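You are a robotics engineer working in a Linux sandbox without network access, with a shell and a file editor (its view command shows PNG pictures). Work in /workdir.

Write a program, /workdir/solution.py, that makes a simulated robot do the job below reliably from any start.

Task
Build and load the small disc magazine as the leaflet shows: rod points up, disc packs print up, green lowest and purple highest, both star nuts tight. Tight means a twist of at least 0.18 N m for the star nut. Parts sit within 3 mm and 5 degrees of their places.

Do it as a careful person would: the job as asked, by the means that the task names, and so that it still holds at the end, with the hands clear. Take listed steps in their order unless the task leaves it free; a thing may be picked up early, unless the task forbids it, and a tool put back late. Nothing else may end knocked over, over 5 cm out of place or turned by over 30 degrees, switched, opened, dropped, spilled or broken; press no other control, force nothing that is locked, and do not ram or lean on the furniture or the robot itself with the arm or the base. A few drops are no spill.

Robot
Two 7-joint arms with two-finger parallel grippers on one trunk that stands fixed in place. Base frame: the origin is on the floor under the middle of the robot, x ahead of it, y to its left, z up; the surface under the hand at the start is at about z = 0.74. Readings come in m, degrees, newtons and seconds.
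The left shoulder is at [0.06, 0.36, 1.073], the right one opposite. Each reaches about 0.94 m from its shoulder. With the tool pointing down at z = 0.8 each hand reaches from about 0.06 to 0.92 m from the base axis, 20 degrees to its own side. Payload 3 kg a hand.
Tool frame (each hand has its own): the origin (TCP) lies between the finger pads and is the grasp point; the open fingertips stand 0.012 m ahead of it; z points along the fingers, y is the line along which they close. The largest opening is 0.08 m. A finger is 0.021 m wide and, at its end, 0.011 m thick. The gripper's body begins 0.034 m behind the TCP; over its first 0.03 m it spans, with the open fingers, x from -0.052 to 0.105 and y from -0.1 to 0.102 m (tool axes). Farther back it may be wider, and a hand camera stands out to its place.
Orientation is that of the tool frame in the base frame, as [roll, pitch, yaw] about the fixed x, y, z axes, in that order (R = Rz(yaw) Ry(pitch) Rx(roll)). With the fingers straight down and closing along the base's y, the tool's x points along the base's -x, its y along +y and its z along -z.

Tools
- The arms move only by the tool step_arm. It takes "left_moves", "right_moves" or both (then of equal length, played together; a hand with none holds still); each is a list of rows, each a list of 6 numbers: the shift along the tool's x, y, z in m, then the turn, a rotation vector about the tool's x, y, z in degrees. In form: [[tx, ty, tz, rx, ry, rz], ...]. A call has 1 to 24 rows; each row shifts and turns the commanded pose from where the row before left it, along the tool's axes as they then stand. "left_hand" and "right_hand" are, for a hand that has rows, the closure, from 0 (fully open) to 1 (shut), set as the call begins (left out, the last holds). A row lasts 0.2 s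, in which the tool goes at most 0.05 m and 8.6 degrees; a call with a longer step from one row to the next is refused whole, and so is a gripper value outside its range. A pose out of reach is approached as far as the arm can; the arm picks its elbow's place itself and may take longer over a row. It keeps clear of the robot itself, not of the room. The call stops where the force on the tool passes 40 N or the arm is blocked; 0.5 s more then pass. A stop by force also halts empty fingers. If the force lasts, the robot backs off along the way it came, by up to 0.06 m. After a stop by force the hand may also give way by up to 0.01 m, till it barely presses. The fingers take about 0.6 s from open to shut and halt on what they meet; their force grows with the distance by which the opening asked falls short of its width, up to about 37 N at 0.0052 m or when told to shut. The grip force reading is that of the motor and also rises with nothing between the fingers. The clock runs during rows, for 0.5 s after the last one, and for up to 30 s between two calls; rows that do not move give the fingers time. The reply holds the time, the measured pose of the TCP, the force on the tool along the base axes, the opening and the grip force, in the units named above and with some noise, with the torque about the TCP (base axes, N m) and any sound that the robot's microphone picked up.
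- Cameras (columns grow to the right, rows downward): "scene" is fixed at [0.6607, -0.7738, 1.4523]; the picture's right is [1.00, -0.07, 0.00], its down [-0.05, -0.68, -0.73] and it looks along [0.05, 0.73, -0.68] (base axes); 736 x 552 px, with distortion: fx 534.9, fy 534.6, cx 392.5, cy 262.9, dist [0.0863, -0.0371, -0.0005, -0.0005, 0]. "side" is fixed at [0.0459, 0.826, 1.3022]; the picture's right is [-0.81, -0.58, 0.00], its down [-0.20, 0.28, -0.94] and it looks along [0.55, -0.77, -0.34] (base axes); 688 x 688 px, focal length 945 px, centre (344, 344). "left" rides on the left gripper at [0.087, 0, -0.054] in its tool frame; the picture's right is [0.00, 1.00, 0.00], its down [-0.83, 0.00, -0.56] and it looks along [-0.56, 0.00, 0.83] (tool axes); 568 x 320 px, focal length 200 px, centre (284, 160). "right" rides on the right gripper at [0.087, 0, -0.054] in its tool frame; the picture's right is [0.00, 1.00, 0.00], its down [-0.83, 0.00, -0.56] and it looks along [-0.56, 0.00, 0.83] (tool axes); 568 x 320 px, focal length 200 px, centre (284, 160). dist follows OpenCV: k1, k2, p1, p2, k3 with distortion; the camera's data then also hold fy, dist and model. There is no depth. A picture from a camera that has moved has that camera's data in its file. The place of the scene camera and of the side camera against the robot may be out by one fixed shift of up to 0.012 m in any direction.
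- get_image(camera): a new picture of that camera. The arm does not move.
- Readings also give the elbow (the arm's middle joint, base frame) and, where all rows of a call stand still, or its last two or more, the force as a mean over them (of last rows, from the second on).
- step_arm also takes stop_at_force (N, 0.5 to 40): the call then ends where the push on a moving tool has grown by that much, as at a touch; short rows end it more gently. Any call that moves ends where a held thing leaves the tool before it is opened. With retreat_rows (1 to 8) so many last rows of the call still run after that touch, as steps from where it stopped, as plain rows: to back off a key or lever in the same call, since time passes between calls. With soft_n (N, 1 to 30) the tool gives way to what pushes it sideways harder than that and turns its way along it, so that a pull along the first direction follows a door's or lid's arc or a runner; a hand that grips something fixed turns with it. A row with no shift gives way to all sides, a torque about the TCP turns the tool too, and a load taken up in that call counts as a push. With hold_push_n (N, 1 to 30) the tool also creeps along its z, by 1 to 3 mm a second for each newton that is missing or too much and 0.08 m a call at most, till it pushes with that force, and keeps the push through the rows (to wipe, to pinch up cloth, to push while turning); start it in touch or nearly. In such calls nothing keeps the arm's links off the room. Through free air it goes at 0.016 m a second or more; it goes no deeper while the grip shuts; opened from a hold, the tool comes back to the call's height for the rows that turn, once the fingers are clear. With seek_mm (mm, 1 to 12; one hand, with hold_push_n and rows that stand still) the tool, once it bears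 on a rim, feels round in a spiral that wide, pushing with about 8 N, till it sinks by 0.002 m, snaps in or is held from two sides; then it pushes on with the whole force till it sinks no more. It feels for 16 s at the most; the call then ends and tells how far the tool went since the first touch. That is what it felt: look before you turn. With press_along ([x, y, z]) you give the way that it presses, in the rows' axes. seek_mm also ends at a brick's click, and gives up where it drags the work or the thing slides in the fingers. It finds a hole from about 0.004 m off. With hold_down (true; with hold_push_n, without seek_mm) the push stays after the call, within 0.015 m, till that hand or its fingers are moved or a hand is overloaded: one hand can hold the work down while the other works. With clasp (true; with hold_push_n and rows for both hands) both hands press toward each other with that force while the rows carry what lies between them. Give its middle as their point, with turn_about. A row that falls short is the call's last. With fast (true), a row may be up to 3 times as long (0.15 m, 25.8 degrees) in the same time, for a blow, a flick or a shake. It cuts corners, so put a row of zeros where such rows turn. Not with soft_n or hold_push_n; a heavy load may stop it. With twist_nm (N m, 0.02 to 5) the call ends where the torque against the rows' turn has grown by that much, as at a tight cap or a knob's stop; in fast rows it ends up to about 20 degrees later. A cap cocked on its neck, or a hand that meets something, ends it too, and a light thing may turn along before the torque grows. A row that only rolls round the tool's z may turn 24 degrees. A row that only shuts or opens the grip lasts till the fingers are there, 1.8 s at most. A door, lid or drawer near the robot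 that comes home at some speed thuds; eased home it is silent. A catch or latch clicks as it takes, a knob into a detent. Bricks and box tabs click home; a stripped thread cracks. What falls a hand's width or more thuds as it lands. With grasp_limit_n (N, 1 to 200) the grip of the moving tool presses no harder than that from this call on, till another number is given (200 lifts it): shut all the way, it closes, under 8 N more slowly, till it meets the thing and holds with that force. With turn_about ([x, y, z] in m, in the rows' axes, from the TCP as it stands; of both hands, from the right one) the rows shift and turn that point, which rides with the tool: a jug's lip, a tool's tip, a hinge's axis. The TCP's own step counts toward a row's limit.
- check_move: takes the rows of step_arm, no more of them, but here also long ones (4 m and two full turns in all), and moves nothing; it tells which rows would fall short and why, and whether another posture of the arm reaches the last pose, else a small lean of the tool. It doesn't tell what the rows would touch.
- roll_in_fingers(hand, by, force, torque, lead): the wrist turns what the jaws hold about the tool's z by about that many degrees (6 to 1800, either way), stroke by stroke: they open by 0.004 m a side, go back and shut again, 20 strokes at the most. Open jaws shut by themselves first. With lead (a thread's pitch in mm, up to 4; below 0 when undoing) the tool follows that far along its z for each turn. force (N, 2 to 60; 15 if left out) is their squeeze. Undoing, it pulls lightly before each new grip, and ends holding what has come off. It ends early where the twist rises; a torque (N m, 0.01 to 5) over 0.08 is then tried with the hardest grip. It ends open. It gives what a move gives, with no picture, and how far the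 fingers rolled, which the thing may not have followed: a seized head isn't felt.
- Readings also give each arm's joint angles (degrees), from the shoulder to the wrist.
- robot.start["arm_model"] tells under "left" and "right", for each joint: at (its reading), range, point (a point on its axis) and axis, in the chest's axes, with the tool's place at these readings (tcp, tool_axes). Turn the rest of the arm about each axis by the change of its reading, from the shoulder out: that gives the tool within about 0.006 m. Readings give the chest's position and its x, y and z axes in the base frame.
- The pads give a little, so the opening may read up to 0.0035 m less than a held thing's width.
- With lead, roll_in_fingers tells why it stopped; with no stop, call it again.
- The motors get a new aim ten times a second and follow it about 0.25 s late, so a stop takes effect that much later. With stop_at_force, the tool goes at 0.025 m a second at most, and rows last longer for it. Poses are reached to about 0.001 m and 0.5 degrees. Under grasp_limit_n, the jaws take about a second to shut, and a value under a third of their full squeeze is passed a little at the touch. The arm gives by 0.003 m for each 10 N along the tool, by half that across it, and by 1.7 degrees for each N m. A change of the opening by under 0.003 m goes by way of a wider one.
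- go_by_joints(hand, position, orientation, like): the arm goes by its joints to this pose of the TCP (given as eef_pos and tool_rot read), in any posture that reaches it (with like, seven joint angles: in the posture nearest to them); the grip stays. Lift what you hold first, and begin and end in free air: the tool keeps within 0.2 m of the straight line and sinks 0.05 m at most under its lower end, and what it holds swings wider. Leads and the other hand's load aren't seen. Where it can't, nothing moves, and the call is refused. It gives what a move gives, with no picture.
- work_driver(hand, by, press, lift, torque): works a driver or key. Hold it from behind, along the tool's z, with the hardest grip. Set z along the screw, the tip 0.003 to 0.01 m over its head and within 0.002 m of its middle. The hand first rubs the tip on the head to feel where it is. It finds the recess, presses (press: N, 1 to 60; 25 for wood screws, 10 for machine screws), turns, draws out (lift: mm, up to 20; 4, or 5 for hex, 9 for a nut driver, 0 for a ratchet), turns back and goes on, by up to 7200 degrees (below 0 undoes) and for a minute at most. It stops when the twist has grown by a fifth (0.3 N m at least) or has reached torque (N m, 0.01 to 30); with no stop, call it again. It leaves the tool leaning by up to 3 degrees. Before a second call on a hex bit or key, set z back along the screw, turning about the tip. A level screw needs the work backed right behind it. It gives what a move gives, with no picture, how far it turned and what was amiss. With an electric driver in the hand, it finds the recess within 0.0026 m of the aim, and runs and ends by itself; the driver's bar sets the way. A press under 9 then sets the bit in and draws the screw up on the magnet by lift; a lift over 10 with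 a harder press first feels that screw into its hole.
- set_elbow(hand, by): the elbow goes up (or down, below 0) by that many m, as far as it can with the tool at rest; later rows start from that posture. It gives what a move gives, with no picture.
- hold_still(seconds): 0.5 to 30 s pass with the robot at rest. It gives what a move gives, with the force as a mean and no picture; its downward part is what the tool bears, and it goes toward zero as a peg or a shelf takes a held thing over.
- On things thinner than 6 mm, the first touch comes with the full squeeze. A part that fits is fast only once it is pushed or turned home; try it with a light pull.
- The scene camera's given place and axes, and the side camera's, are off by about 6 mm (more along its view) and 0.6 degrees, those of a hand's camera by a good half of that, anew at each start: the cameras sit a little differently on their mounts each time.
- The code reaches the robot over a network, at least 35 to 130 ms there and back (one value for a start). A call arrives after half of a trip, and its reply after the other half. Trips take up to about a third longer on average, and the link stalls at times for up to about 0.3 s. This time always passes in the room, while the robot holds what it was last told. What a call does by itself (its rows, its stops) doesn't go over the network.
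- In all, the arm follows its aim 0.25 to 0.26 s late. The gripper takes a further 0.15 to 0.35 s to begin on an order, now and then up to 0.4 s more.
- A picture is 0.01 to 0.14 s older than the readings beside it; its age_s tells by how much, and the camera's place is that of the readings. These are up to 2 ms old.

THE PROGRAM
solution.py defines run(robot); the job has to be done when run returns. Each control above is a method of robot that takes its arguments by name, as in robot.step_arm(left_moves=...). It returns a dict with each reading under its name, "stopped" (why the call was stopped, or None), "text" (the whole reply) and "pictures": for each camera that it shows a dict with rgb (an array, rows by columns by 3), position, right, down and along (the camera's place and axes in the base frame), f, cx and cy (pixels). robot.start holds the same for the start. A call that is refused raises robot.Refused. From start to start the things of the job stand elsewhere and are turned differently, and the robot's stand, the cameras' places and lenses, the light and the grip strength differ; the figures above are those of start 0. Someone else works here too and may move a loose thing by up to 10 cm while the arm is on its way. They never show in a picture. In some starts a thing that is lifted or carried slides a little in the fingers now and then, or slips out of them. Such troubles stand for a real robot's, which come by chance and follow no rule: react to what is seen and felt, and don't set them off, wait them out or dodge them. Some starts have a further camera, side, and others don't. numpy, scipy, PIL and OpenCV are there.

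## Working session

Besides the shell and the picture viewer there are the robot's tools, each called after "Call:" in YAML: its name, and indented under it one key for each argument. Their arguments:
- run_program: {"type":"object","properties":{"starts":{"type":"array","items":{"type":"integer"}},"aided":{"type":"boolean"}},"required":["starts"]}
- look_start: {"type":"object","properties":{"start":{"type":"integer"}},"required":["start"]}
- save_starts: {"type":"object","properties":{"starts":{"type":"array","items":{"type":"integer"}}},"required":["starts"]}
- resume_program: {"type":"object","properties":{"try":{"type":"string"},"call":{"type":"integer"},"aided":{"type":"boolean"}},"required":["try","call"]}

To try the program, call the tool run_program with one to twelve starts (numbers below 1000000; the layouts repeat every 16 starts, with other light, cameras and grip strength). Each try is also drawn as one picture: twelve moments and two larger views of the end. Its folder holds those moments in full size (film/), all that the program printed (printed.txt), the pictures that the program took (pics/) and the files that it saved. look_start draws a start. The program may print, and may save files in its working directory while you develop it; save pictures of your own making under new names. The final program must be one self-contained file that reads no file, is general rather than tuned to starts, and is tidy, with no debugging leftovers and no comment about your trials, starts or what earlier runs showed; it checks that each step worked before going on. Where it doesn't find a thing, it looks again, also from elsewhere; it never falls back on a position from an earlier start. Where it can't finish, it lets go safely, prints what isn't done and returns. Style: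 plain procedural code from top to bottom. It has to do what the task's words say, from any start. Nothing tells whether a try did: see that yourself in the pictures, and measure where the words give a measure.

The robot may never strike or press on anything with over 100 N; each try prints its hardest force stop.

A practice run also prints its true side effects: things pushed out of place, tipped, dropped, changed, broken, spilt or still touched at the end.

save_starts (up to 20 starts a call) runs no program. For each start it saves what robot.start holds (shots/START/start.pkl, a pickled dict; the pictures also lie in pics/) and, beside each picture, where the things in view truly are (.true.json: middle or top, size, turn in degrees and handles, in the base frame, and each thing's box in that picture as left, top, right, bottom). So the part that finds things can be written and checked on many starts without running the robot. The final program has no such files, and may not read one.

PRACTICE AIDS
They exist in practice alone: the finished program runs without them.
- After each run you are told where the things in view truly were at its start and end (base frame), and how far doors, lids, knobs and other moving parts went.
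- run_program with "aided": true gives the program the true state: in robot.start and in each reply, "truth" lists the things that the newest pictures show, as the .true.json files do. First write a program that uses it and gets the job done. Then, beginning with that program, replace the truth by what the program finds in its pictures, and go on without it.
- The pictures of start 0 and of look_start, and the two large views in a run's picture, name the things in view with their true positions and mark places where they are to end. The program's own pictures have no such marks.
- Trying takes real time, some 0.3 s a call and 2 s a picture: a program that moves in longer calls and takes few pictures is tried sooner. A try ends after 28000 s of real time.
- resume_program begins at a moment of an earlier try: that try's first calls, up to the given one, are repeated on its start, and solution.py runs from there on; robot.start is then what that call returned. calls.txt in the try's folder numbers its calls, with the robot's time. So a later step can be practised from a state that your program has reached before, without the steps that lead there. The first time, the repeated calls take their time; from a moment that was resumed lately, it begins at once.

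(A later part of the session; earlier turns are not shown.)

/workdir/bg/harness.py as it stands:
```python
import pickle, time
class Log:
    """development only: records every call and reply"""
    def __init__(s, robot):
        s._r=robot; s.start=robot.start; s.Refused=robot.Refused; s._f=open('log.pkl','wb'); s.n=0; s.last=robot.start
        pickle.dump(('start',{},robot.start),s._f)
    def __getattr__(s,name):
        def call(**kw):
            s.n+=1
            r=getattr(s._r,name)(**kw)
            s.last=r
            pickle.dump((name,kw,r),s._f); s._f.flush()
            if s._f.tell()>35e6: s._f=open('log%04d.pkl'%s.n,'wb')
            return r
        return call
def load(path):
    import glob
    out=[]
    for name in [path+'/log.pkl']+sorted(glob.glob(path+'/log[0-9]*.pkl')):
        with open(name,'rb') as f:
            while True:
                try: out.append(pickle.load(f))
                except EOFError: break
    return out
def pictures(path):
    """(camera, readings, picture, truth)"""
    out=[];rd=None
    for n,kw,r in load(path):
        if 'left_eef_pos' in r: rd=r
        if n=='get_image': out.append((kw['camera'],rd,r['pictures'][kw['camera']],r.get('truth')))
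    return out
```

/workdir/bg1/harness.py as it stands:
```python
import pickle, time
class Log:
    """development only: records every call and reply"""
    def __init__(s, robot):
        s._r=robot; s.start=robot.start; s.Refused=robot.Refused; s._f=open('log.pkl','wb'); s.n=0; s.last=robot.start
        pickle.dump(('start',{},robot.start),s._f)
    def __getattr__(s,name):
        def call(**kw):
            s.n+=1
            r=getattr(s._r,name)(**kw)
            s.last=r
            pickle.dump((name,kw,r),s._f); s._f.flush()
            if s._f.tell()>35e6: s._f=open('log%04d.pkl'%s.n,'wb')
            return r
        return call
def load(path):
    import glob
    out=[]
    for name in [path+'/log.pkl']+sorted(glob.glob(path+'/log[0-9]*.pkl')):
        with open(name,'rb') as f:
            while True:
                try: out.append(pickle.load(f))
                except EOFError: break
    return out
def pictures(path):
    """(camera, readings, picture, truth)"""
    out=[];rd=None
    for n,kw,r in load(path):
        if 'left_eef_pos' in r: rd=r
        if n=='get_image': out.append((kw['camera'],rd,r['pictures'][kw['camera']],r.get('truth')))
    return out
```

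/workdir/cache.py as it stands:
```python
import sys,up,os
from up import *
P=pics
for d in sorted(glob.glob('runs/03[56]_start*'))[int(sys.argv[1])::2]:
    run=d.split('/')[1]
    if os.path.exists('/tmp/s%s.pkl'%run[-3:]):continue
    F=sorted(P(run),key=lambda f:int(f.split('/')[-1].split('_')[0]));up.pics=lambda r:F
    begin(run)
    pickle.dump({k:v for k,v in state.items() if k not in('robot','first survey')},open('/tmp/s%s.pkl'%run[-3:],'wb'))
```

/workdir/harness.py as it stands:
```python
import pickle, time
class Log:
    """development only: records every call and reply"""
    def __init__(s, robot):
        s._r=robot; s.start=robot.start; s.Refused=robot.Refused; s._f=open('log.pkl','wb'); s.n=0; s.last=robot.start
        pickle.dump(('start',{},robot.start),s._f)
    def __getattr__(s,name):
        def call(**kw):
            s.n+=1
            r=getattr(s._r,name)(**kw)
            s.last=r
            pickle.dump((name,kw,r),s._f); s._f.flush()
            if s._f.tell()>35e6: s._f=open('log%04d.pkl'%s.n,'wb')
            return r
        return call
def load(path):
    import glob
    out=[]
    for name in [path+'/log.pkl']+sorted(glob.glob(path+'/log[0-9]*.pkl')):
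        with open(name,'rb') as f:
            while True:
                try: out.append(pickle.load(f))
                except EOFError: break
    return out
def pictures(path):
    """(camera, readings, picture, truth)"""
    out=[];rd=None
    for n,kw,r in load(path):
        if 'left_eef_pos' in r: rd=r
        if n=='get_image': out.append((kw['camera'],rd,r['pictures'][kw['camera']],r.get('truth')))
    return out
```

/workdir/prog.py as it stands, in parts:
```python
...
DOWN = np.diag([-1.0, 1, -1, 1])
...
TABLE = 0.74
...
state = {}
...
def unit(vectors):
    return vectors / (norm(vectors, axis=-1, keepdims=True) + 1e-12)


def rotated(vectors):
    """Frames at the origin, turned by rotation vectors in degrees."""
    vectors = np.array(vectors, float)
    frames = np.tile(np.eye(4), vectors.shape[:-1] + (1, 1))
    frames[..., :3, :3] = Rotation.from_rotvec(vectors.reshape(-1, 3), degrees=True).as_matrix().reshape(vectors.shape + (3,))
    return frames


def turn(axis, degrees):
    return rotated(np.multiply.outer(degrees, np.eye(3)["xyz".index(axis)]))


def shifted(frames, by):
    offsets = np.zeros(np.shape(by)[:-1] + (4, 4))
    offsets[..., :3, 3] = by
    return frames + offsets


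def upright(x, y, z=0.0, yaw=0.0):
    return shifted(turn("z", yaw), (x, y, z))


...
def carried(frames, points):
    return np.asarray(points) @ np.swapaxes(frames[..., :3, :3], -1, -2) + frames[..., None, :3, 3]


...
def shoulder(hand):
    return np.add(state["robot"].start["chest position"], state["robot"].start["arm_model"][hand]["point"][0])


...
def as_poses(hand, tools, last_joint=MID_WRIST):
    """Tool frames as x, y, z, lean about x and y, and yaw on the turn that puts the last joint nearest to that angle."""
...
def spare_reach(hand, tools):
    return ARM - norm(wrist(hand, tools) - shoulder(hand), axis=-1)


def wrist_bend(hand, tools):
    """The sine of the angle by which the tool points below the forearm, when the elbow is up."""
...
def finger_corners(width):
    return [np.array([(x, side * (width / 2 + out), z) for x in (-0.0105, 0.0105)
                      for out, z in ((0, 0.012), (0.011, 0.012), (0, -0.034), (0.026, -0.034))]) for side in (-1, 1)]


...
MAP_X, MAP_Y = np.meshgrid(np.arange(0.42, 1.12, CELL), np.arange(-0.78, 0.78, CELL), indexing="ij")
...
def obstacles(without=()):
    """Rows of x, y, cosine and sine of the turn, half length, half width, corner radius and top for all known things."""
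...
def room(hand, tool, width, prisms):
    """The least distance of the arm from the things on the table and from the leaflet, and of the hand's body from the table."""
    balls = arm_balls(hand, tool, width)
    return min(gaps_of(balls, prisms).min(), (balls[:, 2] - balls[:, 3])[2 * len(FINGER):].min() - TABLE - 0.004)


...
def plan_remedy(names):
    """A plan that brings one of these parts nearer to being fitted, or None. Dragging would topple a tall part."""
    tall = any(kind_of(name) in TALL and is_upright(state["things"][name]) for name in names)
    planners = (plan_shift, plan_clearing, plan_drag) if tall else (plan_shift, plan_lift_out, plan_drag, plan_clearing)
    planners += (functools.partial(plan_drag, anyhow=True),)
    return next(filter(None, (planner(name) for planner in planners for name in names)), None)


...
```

```bash
cd /workdir; cp solution.py safe_v5.py; awk '{print $1,$2,$4}' runs/037_start220/calls.txt | tail -5; grep -n -i "stop\|force" runs/037_start220/calls.txt | head; head -c 600 runs/037_start220/printed.txt; ls runs/037_start223/pics/*.png | sed 's/.*\///' | sort -n | tr '\n' ' '; cat runs/037_start223/pics/003_left.json
```

```text
462 1055.0 step_arm
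463 1056.2 step_arm
464 1057.4 step_arm
465 1057.6 get_image
466 1061.2 step_arm
The magazine is built and loaded.
000_left.png 000_right.png 000_scene.png 000_side.png 002_left.png 006_left.png 010_right.png 012_right.png 016_left.png 019_left.png 021_left.png 024_left.png 026_left.png 029_left.png 033_right.png 036_right.png 038_right.png 041_right.png 043_right.png 046_right.png 052_left.png 055_left.png 065_left.png 069_left.png 076_left.png 080_left.png 088_left.png 091_left.png 108_left.png 110_left.png 113_left.png 121_left.png 124_left.png 137_left.png 142_right.png 145_right.png 151_right.png 153_right.png 155_right.png 157_right.png 160_right.png 162_right.png 165_right.png 167_right.png 169_right.png 171_right.png 173_right.png 176_right.png 181_left.png 186_left.png 198_left.png 201_left.png 208_left.png 211_left.png 219_left.png 221_left.png 237_left.png 239_left.png 242_left.png 254_left.png 256_left.png 274_left.png 276_left.png 279_left.png 286_left.png 289_left.png 301_left.png 303_left.png 306_left.png 317_left.png 322_left.png 324_left.png 326_left.png 329_left.png 331_left.png 333_left.png 337_right.png 347_right.png 350_right.png 352_right.png 354_right.png 356_right.png 358_right.png 362_left.png 364_left.png 366_left.png 368_left.png 370_left.png 372_left.png 375_left.png 386_right.png 388_right.png 390_right.png 392_right.png 394_right.png 397_right.png 399_right.png 401_right.png 403_right.png 405_right.png 407_right.png 410_right.png 413_left.png 416_left.png 427_left.png 430_left.png 436_left.png 438_left.png 440_left.png 442_left.png 444_left.png 447_left.png 449_left.png 452_left.png 463_left.png 467_left.png 483_right.png 486_right.png 494_right.png 496_right.png 499_right.png 509_right.png 514_right.png 516_right.png 518_right.png 520_right.png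 522_right.png 524_right.png 527_right.png 529_right.png 531_right.png 533_right.png 535_right.png 537_right.png 540_left.png 543_left.png 551_left.png 554_left.png 572_left.png cat: runs/037_start223/pics/003_left.json: No such file or directory
```

View /workdir/runs/037_start223/film.png

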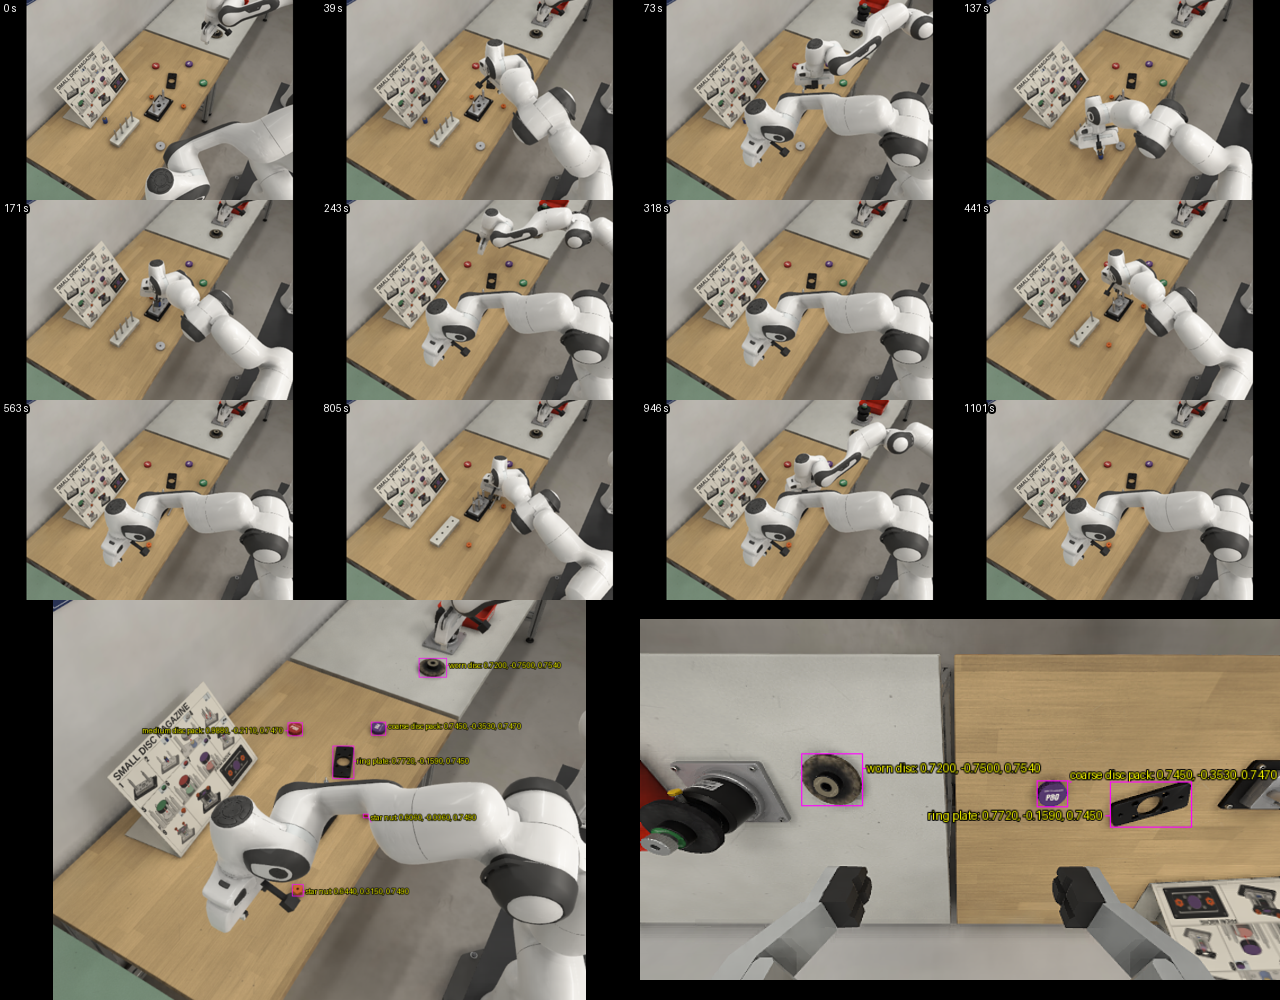

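```bash
cd /workdir; sed -i "s/runs\/03\[56\]_start\*/runs\/037_start22[03]/" cache.py; export OMP_NUM_THREADS=1 OPENBLAS_NUM_THREADS=1; (python cache.py 0 & python cache.py 1; wait); cat > far.py <<'E'
from up import *
import time
S0=pickle.load(open('shots/0/start.pkl','rb'))
state.update(pickle.load(open('/tmp/s223.pkl','rb')));state['robot']=types.SimpleNamespace(start=S0)
prog.print=lambda *a:None
if __name__=='__main__':
    print(shoulder('right'),np.interp([-.3,-.25,-.2,-.15,-.1,0],MAP_Y[0],state['far edge']))
    sh=shoulder('right');d=unit(np.array([.988,-.211])-sh[:2])
    for name in ('red','plate','nut 1','cylinder','ring'):
        keep=state['things'][name];state['things'].pop('red',None)
        for r in (.88,.89,.9,.91,.92,.93,.94,.95):
            state['things'][name]=upright(*(sh[:2]+r*d),TABLE,10)
            t=time.time();p=plan_remedy([name])
            print(name,r,p and (p['name'],p['hand'],p['opening'],as_poses(p['hand'],p['take']).round(3),p.get('pull')),round(time.time()-t,1),flush=True)
            if not p:break
        state['things'][name]=keep
E
python far.py
```

```text
[ 0.0599 -0.36    1.073 ] [1.119 1.119 1.119 1.119 1.119 1.02 ]
red 0.88 ('red', 'right', 0.058, array([  0.929,  -0.221,   0.762,  -3.486, -39.848, 175.   ]), None) 1.5
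red 0.89 ('red', 'right', 0.058, array([  0.931,  -0.219,   0.757,  -0.   , -40.   , 180.   ]), None) 1.6
red 0.9 ('red', 'right', 0.08, array([  0.925,  -0.256,   0.768, -21.   , -42.   , 150.   ]), array([-0.0996, -0.0836,  0.    ])) 1.7
red 0.91 None 3.9
plate 0.88 ('plate', 'right', 0.058, array([  0.929,  -0.221,   0.761,  -3.486, -39.848, 175.   ]), None) 7.2
plate 0.89 ('plate', 'right', 0.058, array([  0.93 ,  -0.218,   0.757,  -3.486, -39.848, 175.   ]), None) 7.7
plate 0.9 ('plate', 'right', 0.08, array([  0.925,  -0.256,   0.767, -21.   , -42.   , 150.   ]), array([-0.0996, -0.0836,  0.    ])) 7.6
plate 0.91 None 10.5
nut 1 0.88 ('nut 1', 'right', 0.038, array([  0.924,  -0.22 ,   0.757,  -3.486, -39.848, 175.   ]), None) 2.7
nut 1 0.89 ('nut 1', 'right', 0.038, array([  0.934,  -0.219,   0.757,  -0.   , -45.   , 180.   ]), None) 2.1
nut 1 0.9 ('nut 1', 'right', 0.08, array([  0.925,  -0.256,   0.771, -21.   , -42.   , 150.   ]), array([-0.0996, -0.0836,  0.    ])) 2.0
nut 1 0.91 ('nut 1', 'right', 0.08, array([  0.935,  -0.255,   0.771, -21.   , -42.   , 150.   ]), array([-0.1178, -0.0549,  0.    ])) 2.8
nut 1 0.92 None 5.3
cylinder 0.88 ('cylinder', 'right', 0.016, array([  0.929,  -0.221,   0.794,   6.946, -39.392,  10.   ]), None) 9.1
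cylinder 0.89 ('cylinder', 'right', 0.016, array([  0.939,  -0.219,   0.794,   6.946, -39.392,  10.   ]), None) 9.9
cylinder 0.9 ('cylinder', 'right', 0.034, array([  0.94 ,  -0.218,   0.774,   4.358, -49.81 , 185.   ]), None) 14.2
cylinder 0.91 ('ring', 'right', 0.066, array([  0.773,  -0.16 ,   0.754,   0.   ,  -0.   , 113.591]), None) 29.9
cylinder 0.92 ('ring', 'right', 0.066, array([  0.773,  -0.16 ,   0.754,   0.   ,  -0.   , 113.591]), None) 28.0
cylinder 0.93 None 27.4
ring 0.88 ('ring', 'right', 0.08, array([  0.927,  -0.302,   0.764,  -7.   , -28.   , -15.   ]), array([-0.128 , -0.0226,  0.    ])) 3.1
ring 0.89 ('ring', 'right', 0.08, array([  0.932,  -0.212,   0.767,  14.   , -42.   , 195.   ]), array([-0.128 , -0.0226,  0.    ])) 2.7
ring 0.9 ('ring', 'right', 0.08, array([  0.937,  -0.214,   0.777,  28.   , -42.   , 195.   ]), array([-0.128 , -0.0226,  0.    ])) 2.7
ring 0.91 None 7.3
```

```bash
cd /workdir; cat moved.py | head -30; grep -l "not seen where" runs/*/printed.txt | wc -l; cat dev.py | head -150
```

```text
import sys,numpy as np
from harness import load
for p in sys.argv[1:]:
    L=load(p); seen={}; rd=None; grips=[]
    for i,(n,kw,r) in enumerate(L):
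        if 'left_eef_pos' in r: rd=r
        if n=='step_arm':
            for h in ('left','right'):
                if kw.get(h+'_hand')==1.0: grips.append(np.array(rd[h+'_eef_pos'][:2]))
        if (n=='get_image' or i==0) and r.get('truth'):
            for t in r['truth']:
                if 'guide' in t['name'] or 'worn' in t['name'] or 'vane' in t['name']: continue
                c=np.array(t['centre']); l=seen.setdefault(t['name'],[])
                if c[2]>0.766 and 'cyl' not in t['name'] or c[2]>0.768 or abs(c[1])>0.6: continue
                if not any(np.linalg.norm(c-o)<0.004 for o in l):
                    if i>30 and l:
                        o=min(l,key=lambda o:np.linalg.norm(c-o))
                        if not any(np.linalg.norm(g-q[:2])<0.03 for g in grips for q in l if np.linalg.norm(q-o)<1e-9): print(p[5:],i,t['name'],o,'->',c,'left',rd['left_eef_pos'],'right',rd['right_eef_pos'])
                    l.append(c)
47
"""development driver: logging, injected drops, experiments"""
import sys,os,json,pickle,time,traceback
os.environ['OMP_NUM_THREADS']='1'
import numpy as np
from harness import Log
np.set_printoptions(suppress=True,linewidth=200)
NAME={'cylinder':'lift cylinder','plate':'lift plate','green':'fine disc pack','red':'medium disc pack','purple':'coarse disc pack','ring':'ring plate','nut':'star nut','block':'rod block','rod':'guide rod'}
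class Dropper(Log):
    def __init__(s,robot,P,seed,chance,wild,kinds):
        Log.__init__(s,robot);s.P=P;s.rng=np.random.default_rng(seed);s.chance=chance;s.wild=wild;s.kinds=kinds;s.seen=None;s.count=None;s.done=set();s.truth=None
    def get_image(s,**kw):
        r=Log.__getattr__(s,'get_image')(**kw)
        if r.get('truth'):s.truth=r['truth']
        return r
    def step_arm(s,**kw):
        P=s.P;raw=Log.__getattr__(s,'step_arm');held=P.state['held']
        if held is not s.seen:
            s.seen=held;s.count=None
            if held and held['name'] not in s.done and P.kind_of(held['name']) in s.kinds:
                s.done.add(held['name'])
                if s.rng.random()<s.chance:s.count=int(s.rng.integers(3,30))
        key=held and held['hand']+'_moves'
        if held and s.count is not None and key in kw and held['hand']+'_hand' not in kw:
            rows=kw[key];h=held['hand']
            if 'stop_at_force' in kw:s.count=1
            if s.count>len(rows):s.count-=len(rows)
            else:
                raw(**dict(kw,**{key:rows[:s.count]}));rest=rows[s.count:];s.count=None;wild=s.rng.random()<s.wild and 'stop_at_force' not in kw and P.kind_of(held['name'])!='rod'
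                if wild:
                    up=P.tool_of(h)[2,:3];raw(**{key:[[*(up*.02).tolist(),0,0,0]]*int(s.rng.integers(3,5))})
                    a=float(s.rng.choice([-1,1])*s.rng.uniform(3,7));raw(**{key:[[0,0,0,0,a,0]]*7})
                more=[] if wild or 'stop_at_force' in kw else rest[:4];P.print('DBG DROP at',(P.tool_of(h)@held['frame'])[:3,3].round(3),(P.tool_of(h)@held['frame'])[:2,2].round(2),len(more))
                raw(**{key:more or [[0.]*6],h+'_hand':max(0.,1-(held['width']+.004)/.08)});raw(**{key:[[0.]*6]*2})
                r=raw(**{key:[[0.]*6],h+'_hand':1.});P.print('DBG INJECT',held['name'],'wild' if wild else '',r[h+'_eef_pos'],r[h+'_width'])
                return r
        return raw(**kw)
def truth_of(robot,name,near=None):
    T=[t for t in robot.truth or [] if t['name']==NAME[name.split()[0]]]
    if near is not None and T:T=[min(T,key=lambda t:np.linalg.norm(np.array(t['centre'])-near))]
    return [{k:t[k] for k in t if k in('centre','tilt','yaw','foot_top_z')} for t in T]
def main(robot):
    import importlib,cv2,prog as P
    importlib.reload(P);cv2.setNumThreads(1)
    start=int(os.getcwd().split('start')[-1]) if 'start' in os.getcwd() else 0
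    modes=json.load(open('/workdir/modes.json'));mode=modes.get(str(start),modes['default'])
    robot=Dropper(robot,P,start,mode.get('chance',0),mode.get('wild',0),mode.get('kinds',list(NAME)));t0=time.time();f=open('dbg.txt','w')
    def p(*a):
        print('[%d]'%robot.n,*a,file=f,flush=True)
        if not str(a[0]).startswith('DBG'):print(str(a[0])[:150],*a[1:])
    P.print=p
    def snap(tag):
        pickle.dump({k:v for k,v in P.state.items() if k not in('robot','reading')},open('%s_%d.pkl'%(tag,robot.n),'wb'))
    search0,around0,step0=P.search,P.views_around,P.do_step
    def search(name):
        F=search0(name);m=(F@P.middle_of(P.kind_of(name)))[:3,3]
        p('DBG FOUND',name,m.round(4),'tilt',round(float(np.degrees(np.arccos(np.clip(F[2,2],-1,1)))),1),'truth',truth_of(robot,name,m));return F
    def around(hand,place):
        v=around0(hand,place)
        if P.state['missing']:snap('views')
        return v
    def step(k):
        snap('step');return step0(k)
    P.search,P.views_around,P.do_step=search,around,step
    try:
        if 'exp' in mode:importlib.import_module(mode['exp']).go(P,robot,mode,p)
        else:P.run(robot)
    except Exception:
        p('ERROR',traceback.format_exc()[-900:])
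    p('DBG real time',round(time.time()-t0),'cwd',os.getcwd())
```

```bash
cd /workdir; cat harness.py | head -40; ls runs/*/log* | wc -l; timeout 500 python moved.py $(ls -d runs/0[0-2]*_start* | while read d; do ls $d/log* >/dev/null 2>&1 && echo $d; done) 2>&1 | cut -c1-150 | head -90
```

```text
import pickle, time
class Log:
    """development only: records every call and reply"""
    def __init__(s, robot):
        s._r=robot; s.start=robot.start; s.Refused=robot.Refused; s._f=open('log.pkl','wb'); s.n=0; s.last=robot.start
        pickle.dump(('start',{},robot.start),s._f)
    def __getattr__(s,name):
        def call(**kw):
            s.n+=1
            r=getattr(s._r,name)(**kw)
            s.last=r
            pickle.dump((name,kw,r),s._f); s._f.flush()
            if s._f.tell()>35e6: s._f=open('log%04d.pkl'%s.n,'wb')
            return r
        return call
def load(path):
    import glob
    out=[]
    for name in [path+'/log.pkl']+sorted(glob.glob(path+'/log[0-9]*.pkl')):
        with open(name,'rb') as f:
            while True:
                try: out.append(pickle.load(f))
                except EOFError: break
    return out
def pictures(path):
    """(camera, readings, picture, truth)"""
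    out=[];rd=None
    for n,kw,r in load(path):
        if 'left_eef_pos' in r: rd=r
        if n=='get_image': out.append((kw['camera'],rd,r['pictures'][kw['camera']],r.get('truth')))
    return out
151
014_start11 49 fine disc pack [ 0.862 -0.334  0.747] -> [ 0.846 -0.277  0.747] left [0.4993, 0.4202, 1.0523] right [0.8435, -0.334, 0.8092]
014_start18 44 ring plate [ 0.657 -0.346  0.745] -> [ 0.721 -0.307  0.745] left [0.8047, 0.3135, 0.9198] right [0.6553, -0.3486, 0.812]
018_start32 55 star nut [ 0.747 -0.152  0.749] -> [0.57  0.    0.749] left [0.4992, 0.4196, 1.0512] right [0.6522, 0.1294, 0.9305]
018_start42 61 star nut [ 0.633 -0.025  0.749] -> [0.569 0.015 0.749] left [0.8727, 0.2267, 0.9283] right [0.5, -0.4219, 1.0483]
020_start48 109 star nut [ 0.867 -0.063  0.749] -> [0.615 0.166 0.749] left [0.5002, 0.4196, 1.0508] right [0.8608, -0.0679, 0.9319]
020_start50 111 ring plate [ 0.657 -0.346  0.745] -> [ 0.66  -0.319  0.745] left [0.539, 0.3502, 0.9796] right [0.6568, -0.2932, 0.9194]
020_start53 116 ring plate [ 0.652 -0.033  0.745] -> [0.616 0.299 0.745] left [0.6164, 0.2985, 0.921] right [0.4985, -0.4196, 1.0481]
023_start85 79 lift cylinder [ 0.688 -0.146  0.753] -> [ 0.62  -0.147  0.753] left [0.5018, 0.4195, 1.0512] right [0.6091, -0.1593, 0.921]
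023_start93 83 lift cylinder [0.579 0.202 0.753] -> [0.598 0.275 0.753] left [0.6, 0.2791, 0.9207] right [0.497, -0.4191, 1.0484]
023_start93 104 lift cylinder [0.598 0.275 0.753] -> [0.625 0.263 0.753] left [0.6597, 0.2484, 0.9214] right [0.497, -0.4189, 1.0483]
026_start129 404 star nut [0.893 0.152 0.749] -> [0.903 0.142 0.749] left [0.7494, 0.1945, 0.9196] right [0.6776, -0.4209, 0.9798]
026_start130 201 star nut [0.603 0.044 0.749] -> [ 0.615 -0.136  0.749] left [0.7957, 0.3814, 0.9284] right [0.5032, -0.422, 1.0505]
026_start130 300 ring plate [ 0.657 -0.346  0.745] -> [ 0.69  -0.434  0.745] left [0.7073, 0.2911, 0.9792] right [0.6579, -0.3472, 0.7888]
026_start130 431 star nut [ 0.615 -0.136  0.749] -> [ 0.689 -0.106  0.749] left [0.6162, -0.1344, 0.932] right [0.5017, -0.421, 1.0475]
026_start132 42 lift cylinder [ 0.599 -0.017  0.764] -> [ 0.601 -0.09   0.764] left [0.5991, -0.0147, 0.826] right [0.4981, -0.4183, 1.0485]
026_start136 116 star nut [0.852 0.064 0.749] -> [0.86  0.073 0.749] left [0.5018, 0.4196, 1.0481] right [0.7481, -0.0026, 0.9194]
026_start136 509 medium disc pack [ 0.697 -0.311  0.747] -> [ 0.692 -0.327  0.747] left [0.8308, 0.5321, 0.98] right [0.7364, -0.2008, 0.9202]
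026_start138 356 medium disc pack [0.603 0.1   0.747] -> [0.595 0.101 0.747] left [0.7567, 0.0751, 0.9209] right [0.8277, -0.5482, 0.9802]
026_start139 121 star nut [0.88  0.062 0.749] -> [0.88  0.057 0.749] left [0.7468, 0.0468, 0.9198] right [0.5, -0.4149, 1.0528]
026_start139 121 star nut [0.88  0.062 0.749] -> [0.909 0.061 0.749] left [0.7468, 0.0468, 0.9198] right [0.5, -0.4149, 1.0528]
027_start146 518 ring plate [0.647 0.054 0.749] -> [0.64  0.078 0.749] left [0.616, 0.1796, 0.9194] right [0.5008, -0.4199, 1.0481]
027_start148 269 fine disc pack [ 0.648 -0.104  0.747] -> [ 0.63  -0.048  0.747] left [0.6478, -0.1051, 0.792] right [0.4965, -0.416, 1.0514]
027_start148 412 star nut [0.9   0.094 0.749] -> [0.898 0.153 0.749] left [0.8454, 0.2315, 0.9205] right [0.5003, -0.4192, 1.0489]
027_start148 457 star nut [0.599 0.03  0.749] -> [ 0.616 -0.167  0.749] left [0.4971, 0.4207, 1.0491] right [0.807, -0.1766, 0.9305]
027_start149 234 ring plate [ 0.652 -0.033  0.745] -> [0.617 0.3   0.745] left [0.8157, 0.2449, 0.9314] right [0.5002, -0.4176, 1.0521]
027_start151 319 coarse disc pack [ 0.612 -0.314  0.747] -> [ 0.573 -0.231  0.747] left [0.498, 0.421, 1.0501] right [0.6123, -0.3133, 0.7943]
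028_start140 585 fine disc pack [ 0.607 -0.192  0.747] -> [ 0.607 -0.196  0.747] left [0.5985, 0.5207, 1.0504] right [0.702, -0.0603, 0.9199]
028_start150 225 ring plate [ 0.654 -0.138  0.745] -> [0.617 0.136 0.745] left [0.8555, 0.2272, 0.9294] right [0.5947, -0.5207, 1.0459]
028_start152 41 lift cylinder [0.641 0.148 0.764] -> [0.69  0.103 0.764] left [0.6017, 0.5212, 1.0482] right [0.6404, 0.1482, 0.8252]
028_start152 467 star nut [ 0.685 -0.136  0.749] -> [ 0.638 -0.19   0.749] left [0.6002, 0.52, 1.0501] right [0.715, -0.0577, 0.9209]
Traceback (most recent call last):
  File "/workdir/moved.py", line 4, in <module>
    L=load(p); seen={}; rd=None; grips=[]
  File "/workdir/harness.py", line 20, in load
    with open(name,'rb') as f:
         ~~~~^^^^^^^^^^^
FileNotFoundError: [Errno 2] No such file or directory: 'runs/028_start153/log.pkl'
```

```bash
cd /workdir; ls shots | tr '\n' ' '; python - <<'E'
import json,glob,numpy as np
rng=np.random.default_rng(0);R=(.905,.92,.935,.95,.97);tot=np.zeros(5);n=0
for s in range(16):
    T={}
    for f in glob.glob('shots/%d/**/*.true.json'%s,recursive=True):
        d=json.load(open(f));d=d if isinstance(d,list) else d.get('things',d)
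        for t in d:
            c=t.get('centre') or t.get('middle')
            if c and any(k in t['name'] for k in('lift','pack','ring plate','star')):T[t['name'],round(c[0],2),round(c[1],2)]=np.array(c[:2])
    for k,c in T.items():
        a=rng.uniform(0,6.283,4000);p=c+rng.uniform(.05,.1,(4000,1))*np.c_[np.cos(a),np.sin(a)]
        r=np.hypot(p[:,0]-.06,np.abs(p[:,1])-.36);q=np.array([(r>x).mean() for x in R]);tot+=q;n+=1
        if q[0]>.02:print(s,k,round(np.hypot(c[0]-.06,abs(c[1])-.36),3),q.round(2))
print(n,tot/n*.4)
E
```

```text
0 1 10 11 12 13 14 15 2 3 4 5 6 7 8 9 0 ('star nut', 0.87, -0.06) 0.86 [0.27 0.16 0.08 0.02 0.  ]
1 ('lift plate', 0.9, 0.3) 0.841 [0.14 0.06 0.01 0.   0.  ]
1 ('ring plate', 0.82, -0.06) 0.817 [0.02 0.   0.   0.   0.  ]
1 ('star nut', 0.89, 0.15) 0.859 [0.28 0.17 0.08 0.01 0.  ]
3 ('ring plate', 0.86, -0.13) 0.837 [0.13 0.05 0.   0.   0.  ]
4 ('star nut', 0.9, 0.09) 0.881 [0.39 0.32 0.22 0.12 0.02]
5 ('coarse disc pack', 0.82, -0.06) 0.819 [0.03 0.   0.   0.   0.  ]
8 ('coarse disc pack', 0.89, -0.41) 0.829 [0.07 0.02 0.   0.   0.  ]
8 ('star nut', 0.85, 0.06) 0.846 [0.17 0.08 0.02 0.   0.  ]
9 ('ring plate', 0.86, -0.17) 0.821 [0.04 0.   0.   0.   0.  ]
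9 ('star nut', 0.89, -0.41) 0.834 [0.12 0.04 0.   0.   0.  ]
10 ('lift cylinder', 0.86, 0.23) 0.816 [0.03 0.   0.   0.   0.  ]
11 ('ring plate', 0.89, -0.11) 0.863 [0.31 0.2  0.1  0.03 0.  ]
11 ('star nut', 0.88, 0.06) 0.872 [0.34 0.26 0.15 0.07 0.  ]
13 ('fine disc pack', 0.91, -0.15) 0.878 [0.39 0.31 0.2  0.11 0.02]
13 ('star nut', 0.87, 0.04) 0.875 [0.31 0.24 0.15 0.06 0.01]
14 ('medium disc pack', 0.81, 0.03) 0.821 [0.02 0.   0.   0.   0.  ]
15 ('lift cylinder', 0.94, 0.3) 0.884 [0.42 0.35 0.25 0.14 0.04]
15 ('medium disc pack', 0.93, -0.23) 0.882 [0.41 0.33 0.23 0.12 0.03]
128 [0.0123     0.00809922 0.00467187 0.00214688 0.00035625]
```

```bash
cd /workdir; cat > far2.py <<'E'
from far import *
sh=shoulder('right');d=unit(np.array([.988,-.211])-sh[:2]);del state['things']['red'];P=obstacles()
def places(aim,opening,finger,L,st=4,ys=10):
    leans=[(x,y,0) for x in range(-L,L+1,st) for y in range(-L,L+1,st) if np.hypot(x,y)<=L]
    tools=(rotated(leans)[:,None]@turn("z",np.arange(0,360,ys))@DOWN).reshape(-1,4,4)
    corners=carried(tools,finger_corners(opening)[finger] if opening else np.vstack(finger_corners(0)))
    low=np.exp((corners[...,2:].min(1,keepdims=True)-corners[...,2:])/0.002)
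    tools=shifted(tools,aim-np.c_[np.sum(low*corners,1)[:,:2]/low.sum(1),corners[...,2].min(1)])
    return tools[carried(tools,np.vstack(finger_corners(opening)))[...,2].min(1)>TABLE+0.0025]
for h in (.009,.015,.017,.036):
  for L in (52,60,68):
    aim=np.r_[sh[:2]+.91*d,TABLE+h]
    for op,fi in ((0,0),(.08,0)):
        T=places(aim,op,fi,L);sp=spare_reach('right',T);wb=wrist_bend('right',T)
        for i in np.argsort(-sp):
            if wb[i]>.05 and room('right',T[i],op,P)>.002:
                print(h,L,op,'max r %.3f'%(.91+sp[i]/.94),as_poses('right',T[i])[3:].round(0),round(wb[i],2));break
E
python far2.py
```

```text
0.009 52 0 max r 0.892 [ 20. -48. 190.] 0.14
0.009 52 0.08 max r 0.910 [-24. -44. 150.] 0.2
0.009 60 0 max r 0.893 [ 28. -48. 200.] 0.1
0.009 60 0.08 max r 0.910 [-24. -44. 150.] 0.2
0.009 68 0 max r 0.893 [ 28. -48. 200.] 0.1
0.009 68 0.08 max r 0.910 [-24. -44. 150.] 0.2
0.015 52 0 max r 0.894 [ 20. -48. 190.] 0.14
0.015 52 0.08 max r 0.912 [-20. -44. 150.] 0.19
0.015 60 0 max r 0.896 [ 32. -48. 200.] 0.08
0.015 60 0.08 max r 0.913 [-24. -48. 160.] 0.11
0.015 68 0 max r 0.896 [ 32. -48. 200.] 0.08
0.015 68 0.08 max r 0.913 [-24. -48. 160.] 0.11
0.017 52 0 max r 0.895 [ 20. -48. 190.] 0.15
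0.017 52 0.08 max r 0.914 [-24. -44. 140.] 0.17
0.017 60 0 max r 0.896 [ 32. -48. 200.] 0.09
0.017 60 0.08 max r 0.914 [-28. -48. 150.] 0.08
0.017 68 0 max r 0.896 [ 32. -48. 200.] 0.09
0.017 68 0.08 max r 0.914 [-28. -48. 150.] 0.08
0.036 52 0 max r 0.901 [ 20. -48. 190.] 0.17
0.036 52 0.08 max r 0.922 [-20. -48. 140.] 0.06
0.036 60 0 max r 0.903 [ 28. -52. 190.] 0.05
0.036 60 0.08 max r 0.923 [-24. -48. 130.] 0.05
0.036 68 0 max r 0.903 [ 28. -52. 190.] 0.05
0.036 68 0.08 max r 0.923 [-24. -48. 130.] 0.05
```

```bash
cd /workdir; for s in 037_start220 035_start188; do echo $s; awk '{n=substr($4,1,1); d=$2-p; p=$2; if(n=="g") printf "\n[%s] ", $1; else printf "%s%.1f ", (n=="s"?"":$4 ":"), d}' runs/$s/calls.txt | tail -n +17; echo; done | cut -c1-260 | head -130; ls runs/037_start220/pics/*.png | sed 's/.*\///' | sort -n | tr '\n' ' '
```

```text
037_start220
[36] 19.7 
[38] 1.6 2.2 
[41] 1.3 1.2 2.3 1.2 1.2 1.3 1.2 1.7 1.1 
[51] 4.8 
[53] 1.4 1.2 1.3 1.2 1.3 1.2 1.8 1.3 1.2 1.3 1.2 1.2 1.3 1.3 2.0 1.3 1.3 1.9 
[72] 4.9 3.2 
[75] 1.3 2.3 1.2 1.3 1.2 1.3 1.2 2.1 
[84] 2.1 1.3 1.2 1.7 1.9 1.2 
[91] 5.3 
[93] 1.4 1.2 1.3 1.2 1.2 1.3 2.2 1.2 1.2 1.3 2.3 1.2 1.2 1.9 
[108] 5.2 3.8 
[111] 1.3 2.4 
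[114] 1.3 1.3 1.2 1.3 1.2 2.0 1.3 1.2 1.3 1.9 1.0 
[126] 4.8 
[128] 3.9 1.2 1.3 2.0 4.0 
[134] 1.5 1.7 
[137] 1.4 2.0 1.2 1.3 1.2 1.3 1.2 1.4 1.1 2.2 
[148] 5.0 
[150] 1.4 1.2 1.2 1.3 1.2 1.2 4.1 1.2 1.2 1.2 1.3 1.2 2.8 1.3 1.2 1.5 
[167] 4.0 4.2 
[170] 1.6 1.6 
[173] 1.4 1.2 1.2 1.3 1.2 2.0 1.3 1.2 1.4 1.0 
[184] 4.2 
[186] 1.3 1.3 1.2 1.2 1.3 1.2 4.1 1.2 2.7 1.3 1.2 1.5 
[199] 3.5 3.0 
[202] 1.6 1.6 
[205] 1.3 1.3 2.0 1.3 1.2 1.2 1.3 1.2 1.3 1.6 1.0 
[217] 4.7 
[219] 1.5 1.2 1.3 1.2 1.2 1.3 4.0 1.2 1.3 1.2 1.3 1.2 2.8 1.5 1.2 1.5 
[236] 3.1 
[238] 1.5 1.6 
[241] 1.4 2.2 1.3 1.2 1.4 1.1 
[248] 4.6 
[250] 1.5 4.1 1.2 1.2 1.3 1.2 2.7 1.2 1.3 1.4 
[261] 4.5 2.8 
[264] 1.3 2.6 
[267] 1.3 1.2 1.2 2.3 1.2 1.8 1.6 1.1 
[276] 4.7 
[278] 1.3 1.3 1.2 1.2 1.3 2.0 1.2 1.3 1.2 4.2 1.3 1.4 1.2 1.7 
[293] 3.6 3.2 
[296] 1.3 2.5 
[299] 1.3 2.1 1.2 1.7 1.6 1.0 
[306] 4.7 
[308] 1.4 1.2 1.3 1.2 1.2 1.3 1.8 1.2 1.3 1.2 1.3 1.2 3.6 1.3 1.2 1.2 1.7 
[326] 3.9 3.0 
[329] 1.3 2.5 
[332] 1.3 1.2 1.3 1.2 2.3 1.7 1.6 1.0 
[341] 4.4 
[343] 1.3 1.3 1.2 1.3 1.2 1.2 2.1 1.2 1.2 1.3 1.2 1.2 2.7 1.2 1.3 1.2 1.2 1.3 1.6 1.3 1.5 
[365] 3.1 
[367] 1.3 2.5 
[370] 1.4 2.2 1.3 1.2 1.7 1.8 1.1 
[378] 5.3 
[380] 1.4 1.2 1.3 1.2 1.2 1.3 1.8 1.3 1.2 1.2 1.3 1.2 2.5 1.2 1.2 1.5 
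[397] 3.1 
[399] 1.5 2.5 
[402] 1.3 2.3 1.2 1.3 1.2 1.6 1.0 
[410] 4.7 
[412] 1.5 1.8 1.3 1.3 roll_in_fingers:66.9 roll_in_fingers:64.7 roll_in_fingers:46.0 1.8 0.8 0.9 0.8 0.8 0.9 1.2 1.3 1.2 
[429] 2.7 
[431] 1.5 2.5 
[434] 1.3 1.3 2.2 1.2 1.3 1.2 1.2 1.3 1.0 1.7 1.1 
[446] 6.1 0.8 
[449] 1.4 1.2 1.8 1.2 roll_in_fingers:66.9 roll_in_fingers:63.8 roll_in_fingers:36.3 1.2 0.8 0.9 0.8 0.8 1.1 1.2 1.2 
[465] 3.6 
035_start188
[36] 23.0 
[38] 1.6 2.2 
[41] 1.3 2.1 1.3 1.7 1.1 
[47] 5.2 
[49] 1.6 1.2 1.3 1.2 2.1 1.3 1.2 1.3 1.4 1.2 1.3 1.3 1.3 1.2 1.3 1.2 1.3 1.3 1.2 1.3 1.2 2.3 1.5 1.3 1.9 
[75] 4.5 3.2 
[78] 1.4 2.2 1.3 2.1 
[83] 1.4 2.0 1.3 1.8 2.2 1.3 
[90] 5.6 
[92] 1.5 1.2 1.3 1.3 1.2 1.3 2.0 1.3 1.2 1.3 1.3 1.2 1.3 1.3 1.2 1.4 1.2 1.3 1.2 1.3 1.2 1.4 1.3 1.3 1.3 1.2 1.3 1.3 1.2 1.3 1.3 1.2 1.3 1.2 1.3 1.3 1.3 1.5 1.3 1.2 1.3 1.3 1.3 1.2 1.3 1.3 1.2 1.3 1.2 1.3 1.3 1.2 1.3 1.2 1.3 1.3 0.9 1.3 1.2 1.3 1.2 1.3 1.5 1.2
[184] 5.6 3.2 
[187] 2.1 2.4 
[190] 1.3 2.1 1.2 1.3 1.2 1.3 1.2 2.1 1.1 
[200] 4.8 
[202] 4.0 2.2 1.2 2.1 3.9 
[208] 1.6 1.9 
[211] 1.4 1.3 1.2 2.1 1.2 1.3 1.2 1.6 1.0 2.3 
[222] 5.0 
[224] 1.4 1.2 1.3 1.3 1.2 1.3 4.4 1.3 1.2 1.3 1.3 1.2 1.3 1.2 1.3 1.2 1.3 1.2 1.3 1.2 1.3 1.2 2.8 1.3 1.3 1.4 
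[251] 4.2 4.2 
[254] 1.5 1.7 
[257] 1.4 1.3 1.3 2.3 1.2 1.3 1.2 1.3 1.5 1.1 
[268] 4.5 
[270] 1.5 4.1 1.3 1.2 1.3 1.3 1.2 2.6 1.2 1.3 1.5 
[282] 4.1 3.1 
[285] 1.6 1.6 
[288] 1.4 1.2 1.3 2.3 1.3 1.2 1.2 1.3 1.2 1.6 1.0 
[300] 4.8 
[302] 1.5 1.2 1.3 1.2 1.3 4.2 1.3 1.2 1.3 1.2 1.3 2.6 1.3 1.2 1.5 
[318] 3.1 
[320] 1.6 1.7 
[323] 1.3 2.3 1.2 1.3 1.2 1.3 1.2 1.5 1.1 
[333] 4.7 
[335] 1.5 1.2 1.3 1.3 1.2 1.3 4.1 1.2 1.3 1.2 1.2 1.3 2.7 1.2 1.3 1.5 
[352] 4.6 3.6 
[355] 1.3 2.4 
[358] 1.3 1.3 1.3 2.0 1.3 1.2 1.9 1.8 1.0 
[368] 5.0 
[370] 1.4 1.3 1.2 1.3 1.3 1.2 1.9 1.2 1.3 1.2 1.3 1.2 4.4 1.3 1.2 1.3 1.3 1.2 1.3 1.2 1.7 
[392] 3.6 3.3 
[395] 1.3 2.5 
[398] 1.3 1.2 2.3 1.2 1.8 1.7 1.0 
[406] 4.8 
[408] 1.4 1.2 1.3 1.2 1.3 1.2 1.9 1.2 1.3 1.4 1.2 1.3 3.5 1.2 1.3 1.2 1.6 
[426] 4.0 3.1 
[429] 1.2 2.4 
[432] 1.3 2.0 1.3 1.7 1.6 1.1 
[439] 4.6 
[441] 1.4 2.1 1.3 1.2 2.4 1.3 1.3 1.2 1.3 1.2 1.3 1.2 1.5 
[455] 3.2 
[457] 1.2 2.5 
[460] 2.4 1.2 1.3 1.6 1.6 1.1 
[467] 5.4 
[469] 1.5 1.4 1.2 1.3 1.3 1.2 1.7 1.2 1.3 1.2 1.3 1.2 2.2 1.3 1.3 1.3 
[486] 2.9 
[488] 1.9 2.4 
[491] 1.3 1.3 1.3 1.2 2.1 1.3 1.2 1.4 1.7 1.1 
[502] 4.8 
[504] 1.5 1.2 1.3 1.3 1.3 1.2 1.9 1.3 1.3 1.2 1.3 1.2 1.4 roll_in_fingers:66.7 roll_in_fingers:67.6 roll_in_fingers:36.6 1.4 0.8 0.9 0.9 0.8 0.9 0.8 1.2 1.3 1.2 
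[531] 2.7 
[533] 1.8 2.4 
[536] 1.3 1.9 3.6 
[540] 3.1 
000_left.png 000_right.png 000_scene.png 000_side.png 004_left.png 006_left.png 010_right.png 013_right.png 017_left.png 020_left.png 022_left.png 025_left.png 027_left.png 030_left.png 034_right.png 037_right.png 039_right.png 042_right.png 044_right.png 047_right.png 050_right.png 053_right.png 065_right.png 068_right.png 090_right.png 094_left.png 104_left.png 112_left.png 115_left.png 132_left.png 135_right.png 139_right.png 152_right.png 154_right.png 161_left.png 164_left.png 176_left.png 179_left.png 197_left.png 201_right.png 204_right.png 216_right.png 218_right.png 232_right.png 235_left.png 238_left.png 251_left.png 253_left.png 272_left.png 274_left.png 277_left.png 284_left.png 287_left.png 298_left.png 302_right.png 305_right.png 314_right.png 317_right.png 332_right.png 336_left.png 339_left.png 346_left.png 348_left.png 367_left.png 370_right.png 374_right.png 383_right.png 385_right.png 408_right.png 410_right.png 413_right.png 422_right.png 424_right.png 442_right.png 444_right.png 447_right.png 455_right.png 457_right.png 477_right.png 479_right.png 482_right.png 494_right.png 497_right.png 516_right.png 
```

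```bash
cd /workdir; cat > solution.py <<'E'
def run(robot):
    print(robot.start["text"][:1500])
E
sed -n 410,430p runs/037_start220/calls.txt
```

```text
410 649.8 s get_image
411 654.5 s step_arm
412 654.6 s get_image
413 656.1 s step_arm
414 657.9 s step_arm
415 659.2 s step_arm
416 660.5 s step_arm
417 727.4 s roll_in_fingers
418 792.1 s roll_in_fingers
419 838.1 s roll_in_fingers
420 839.9 s step_arm
421 840.7 s step_arm
422 841.6 s step_arm
423 842.4 s step_arm
424 843.2 s step_arm
425 844.1 s step_arm
426 845.3 s step_arm
427 846.6 s step_arm
428 847.8 s step_arm
429 847.9 s get_image
430 850.6 s step_arm
```

Call:
resume_program:
  try: "037_start220"
  call: 419

```text
start 220: the program ran to its end; ended at 688 s after 0 calls; force stops 0; side effects: loader rod0 on the floor; picture: runs/038_start220/film.png
truly, at the start (base frame, m): lift cylinder middle [0.65, 0.045, 0.764], turned -61.0 degrees; lift plate middle [0.833, 0.182, 0.747], turned 163.0 degrees; guide rod middle [0.72, 0.23, 0.801], turned -91.0 degrees; guide rod middle [0.719, 0.184, 0.801], turned -91.0 degrees; guide rod middle [0.718, 0.138, 0.801], turned -91.0 degrees; guide rod middle [0.717, 0.092, 0.801], turned -91.0 degrees; fine disc pack middle [0.607, -0.192, 0.747], turned 1.0 degrees; medium disc pack middle [0.588, 0.12, 0.747], turned 38.0 degrees; coarse disc pack middle [0.726, -0.166, 0.747], turned 168.0 degrees; ring plate middle [0.728, -0.244, 0.745], turned -179.0 degrees; star nut middle [0.706, -0.368, 0.749], turned -19.0 degrees; star nut middle [0.85, -0.229, 0.749], turned -121.0 degrees; rod block middle [0.718, 0.161, 0.754], turned -91.0 degrees
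truly, at the end (base frame, m): 
time: 688.4
left_eef_pos: [0.6021, 0.5207, 1.0667]
left_tool_rot: [-179.9, 0.5, -179.6]
left_contact_force: [-0.5, -0.6, -0.5]
left_mean force: [0.02, 0.2, -0.02]
left_torque: [0.0, -0.01, 0.01]
left_width: 0.0587
left_grasp_force: 0.1
left_joint angles: [-8.3, 3.1, -8.5, 115.5, 0.8, 61.0, -16.7]
left_elbow: [0.1537, 0.3841, 1.3836]
right_eef_pos: [0.7272, -0.0785, 0.8779]
right_tool_rot: [179.5, 0.6, -94.8]
right_contact_force: [-1.0, 0.3, 0.8]
right_mean force: [0.05, 0.06, 0.09]
right_torque: [0.01, -0.03, 0.02]
right_width: 0.0002
right_grasp_force: 26.7
right_joint angles: [-2.4, 49.5, 33.9, 81.3, -29.0, 58.2, -47.7]
right_elbow: [0.3462, -0.3261, 1.2268]
chest position: [0.0, 0.0001, 1.073]
chest axes: [[1.0, 0.0, 0.0], [0.0, 1.0, 0.0], [0.0, 0.0, 1.0]]
fingers rolled: 0.0
strokes: 0
stopped: the jaws are shut, and hold nothing
```

```bash
cd /workdir; cp safe_v5.py solution.py; cat > stops.py <<'E'
import glob,re,collections,numpy as np,sys
from harness import load
C=collections.Counter()
for d in sorted(glob.glob('runs/02[6-9]*_start*')+glob.glob('runs/03*_start*')):
    try:L=load(d)
    except Exception:continue
    for i,(n,kw,r) in enumerate(L):
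        s=r.get('stopped')
        if s:
            k=(n,'stop_at_force' in kw,re.sub(r'[-\d.]+','#',s)[:110]);C[k]+=1
            if '40' in s and 'N' in s:print(d,i,n,{a:b for a,b in kw.items() if 'moves' not in a},s[:150])
for k,v in C.most_common():print(v,k)
E
timeout 550 python stops.py
```

```text
runs/026_start128 407 step_arm {'hold_push_n': 3, 'press_along': [0.4694715627858906, 0.0015410334794183286, 0.8829462480531807]} stopped in row 8 (right hand): the force on the tool passed its limit at 40 N (the readings are from after the stop); the commanded pose is now the me
runs/026_start128 441 step_arm {'hold_push_n': 3, 'press_along': [0.4694715627858902, -0.0046230816612485345, 0.882935489631789]} stopped in row 20 (right hand): the force on the tool passed its limit at 40 N (the readings are from after the stop); the commanded pose is now the m
runs/026_start131 313 step_arm {'hold_push_n': 3, 'press_along': [9.454242944073599e-17, -0.001745328365898378, 0.9999984769132878]} stopped in row 5 (left hand): the force on the tool passed its limit at 40 N (the readings are from after the stop); the commanded pose is now the mea
171 ('step_arm', True, 'stopped in row # (left hand): the force on the tool changed by as much as was asked; the commanded pose now li')
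142 ('step_arm', True, 'stopped in row # (right hand): the force on the tool changed by as much as was asked; the commanded pose now l')
27 ('roll_in_fingers', False, 'the twist at the wrist rose to the torque asked for')
13 ('step_arm', False, 'stopped in row # (left hand): the held thing left the tool; the commanded pose is now the measured one')
12 ('step_arm', False, 'stopped in row # (right hand): the held thing left the tool; the commanded pose is now the measured one')
2 ('step_arm', False, 'stopped in row # (right hand): the force on the tool passed its limit at # N (the readings are from after the ')
2 ('step_arm', False, 'stopped in row # (left hand): the force on the tool passed its limit at # N (the readings are from after the s')
1 ('step_arm', True, 'stopped in row # (right hand): the held thing left the tool; the commanded pose is now the measured one')
1 ('step_arm', True, 'stopped in row # (left hand): the held thing left the tool; the commanded pose is now the measured one')
```

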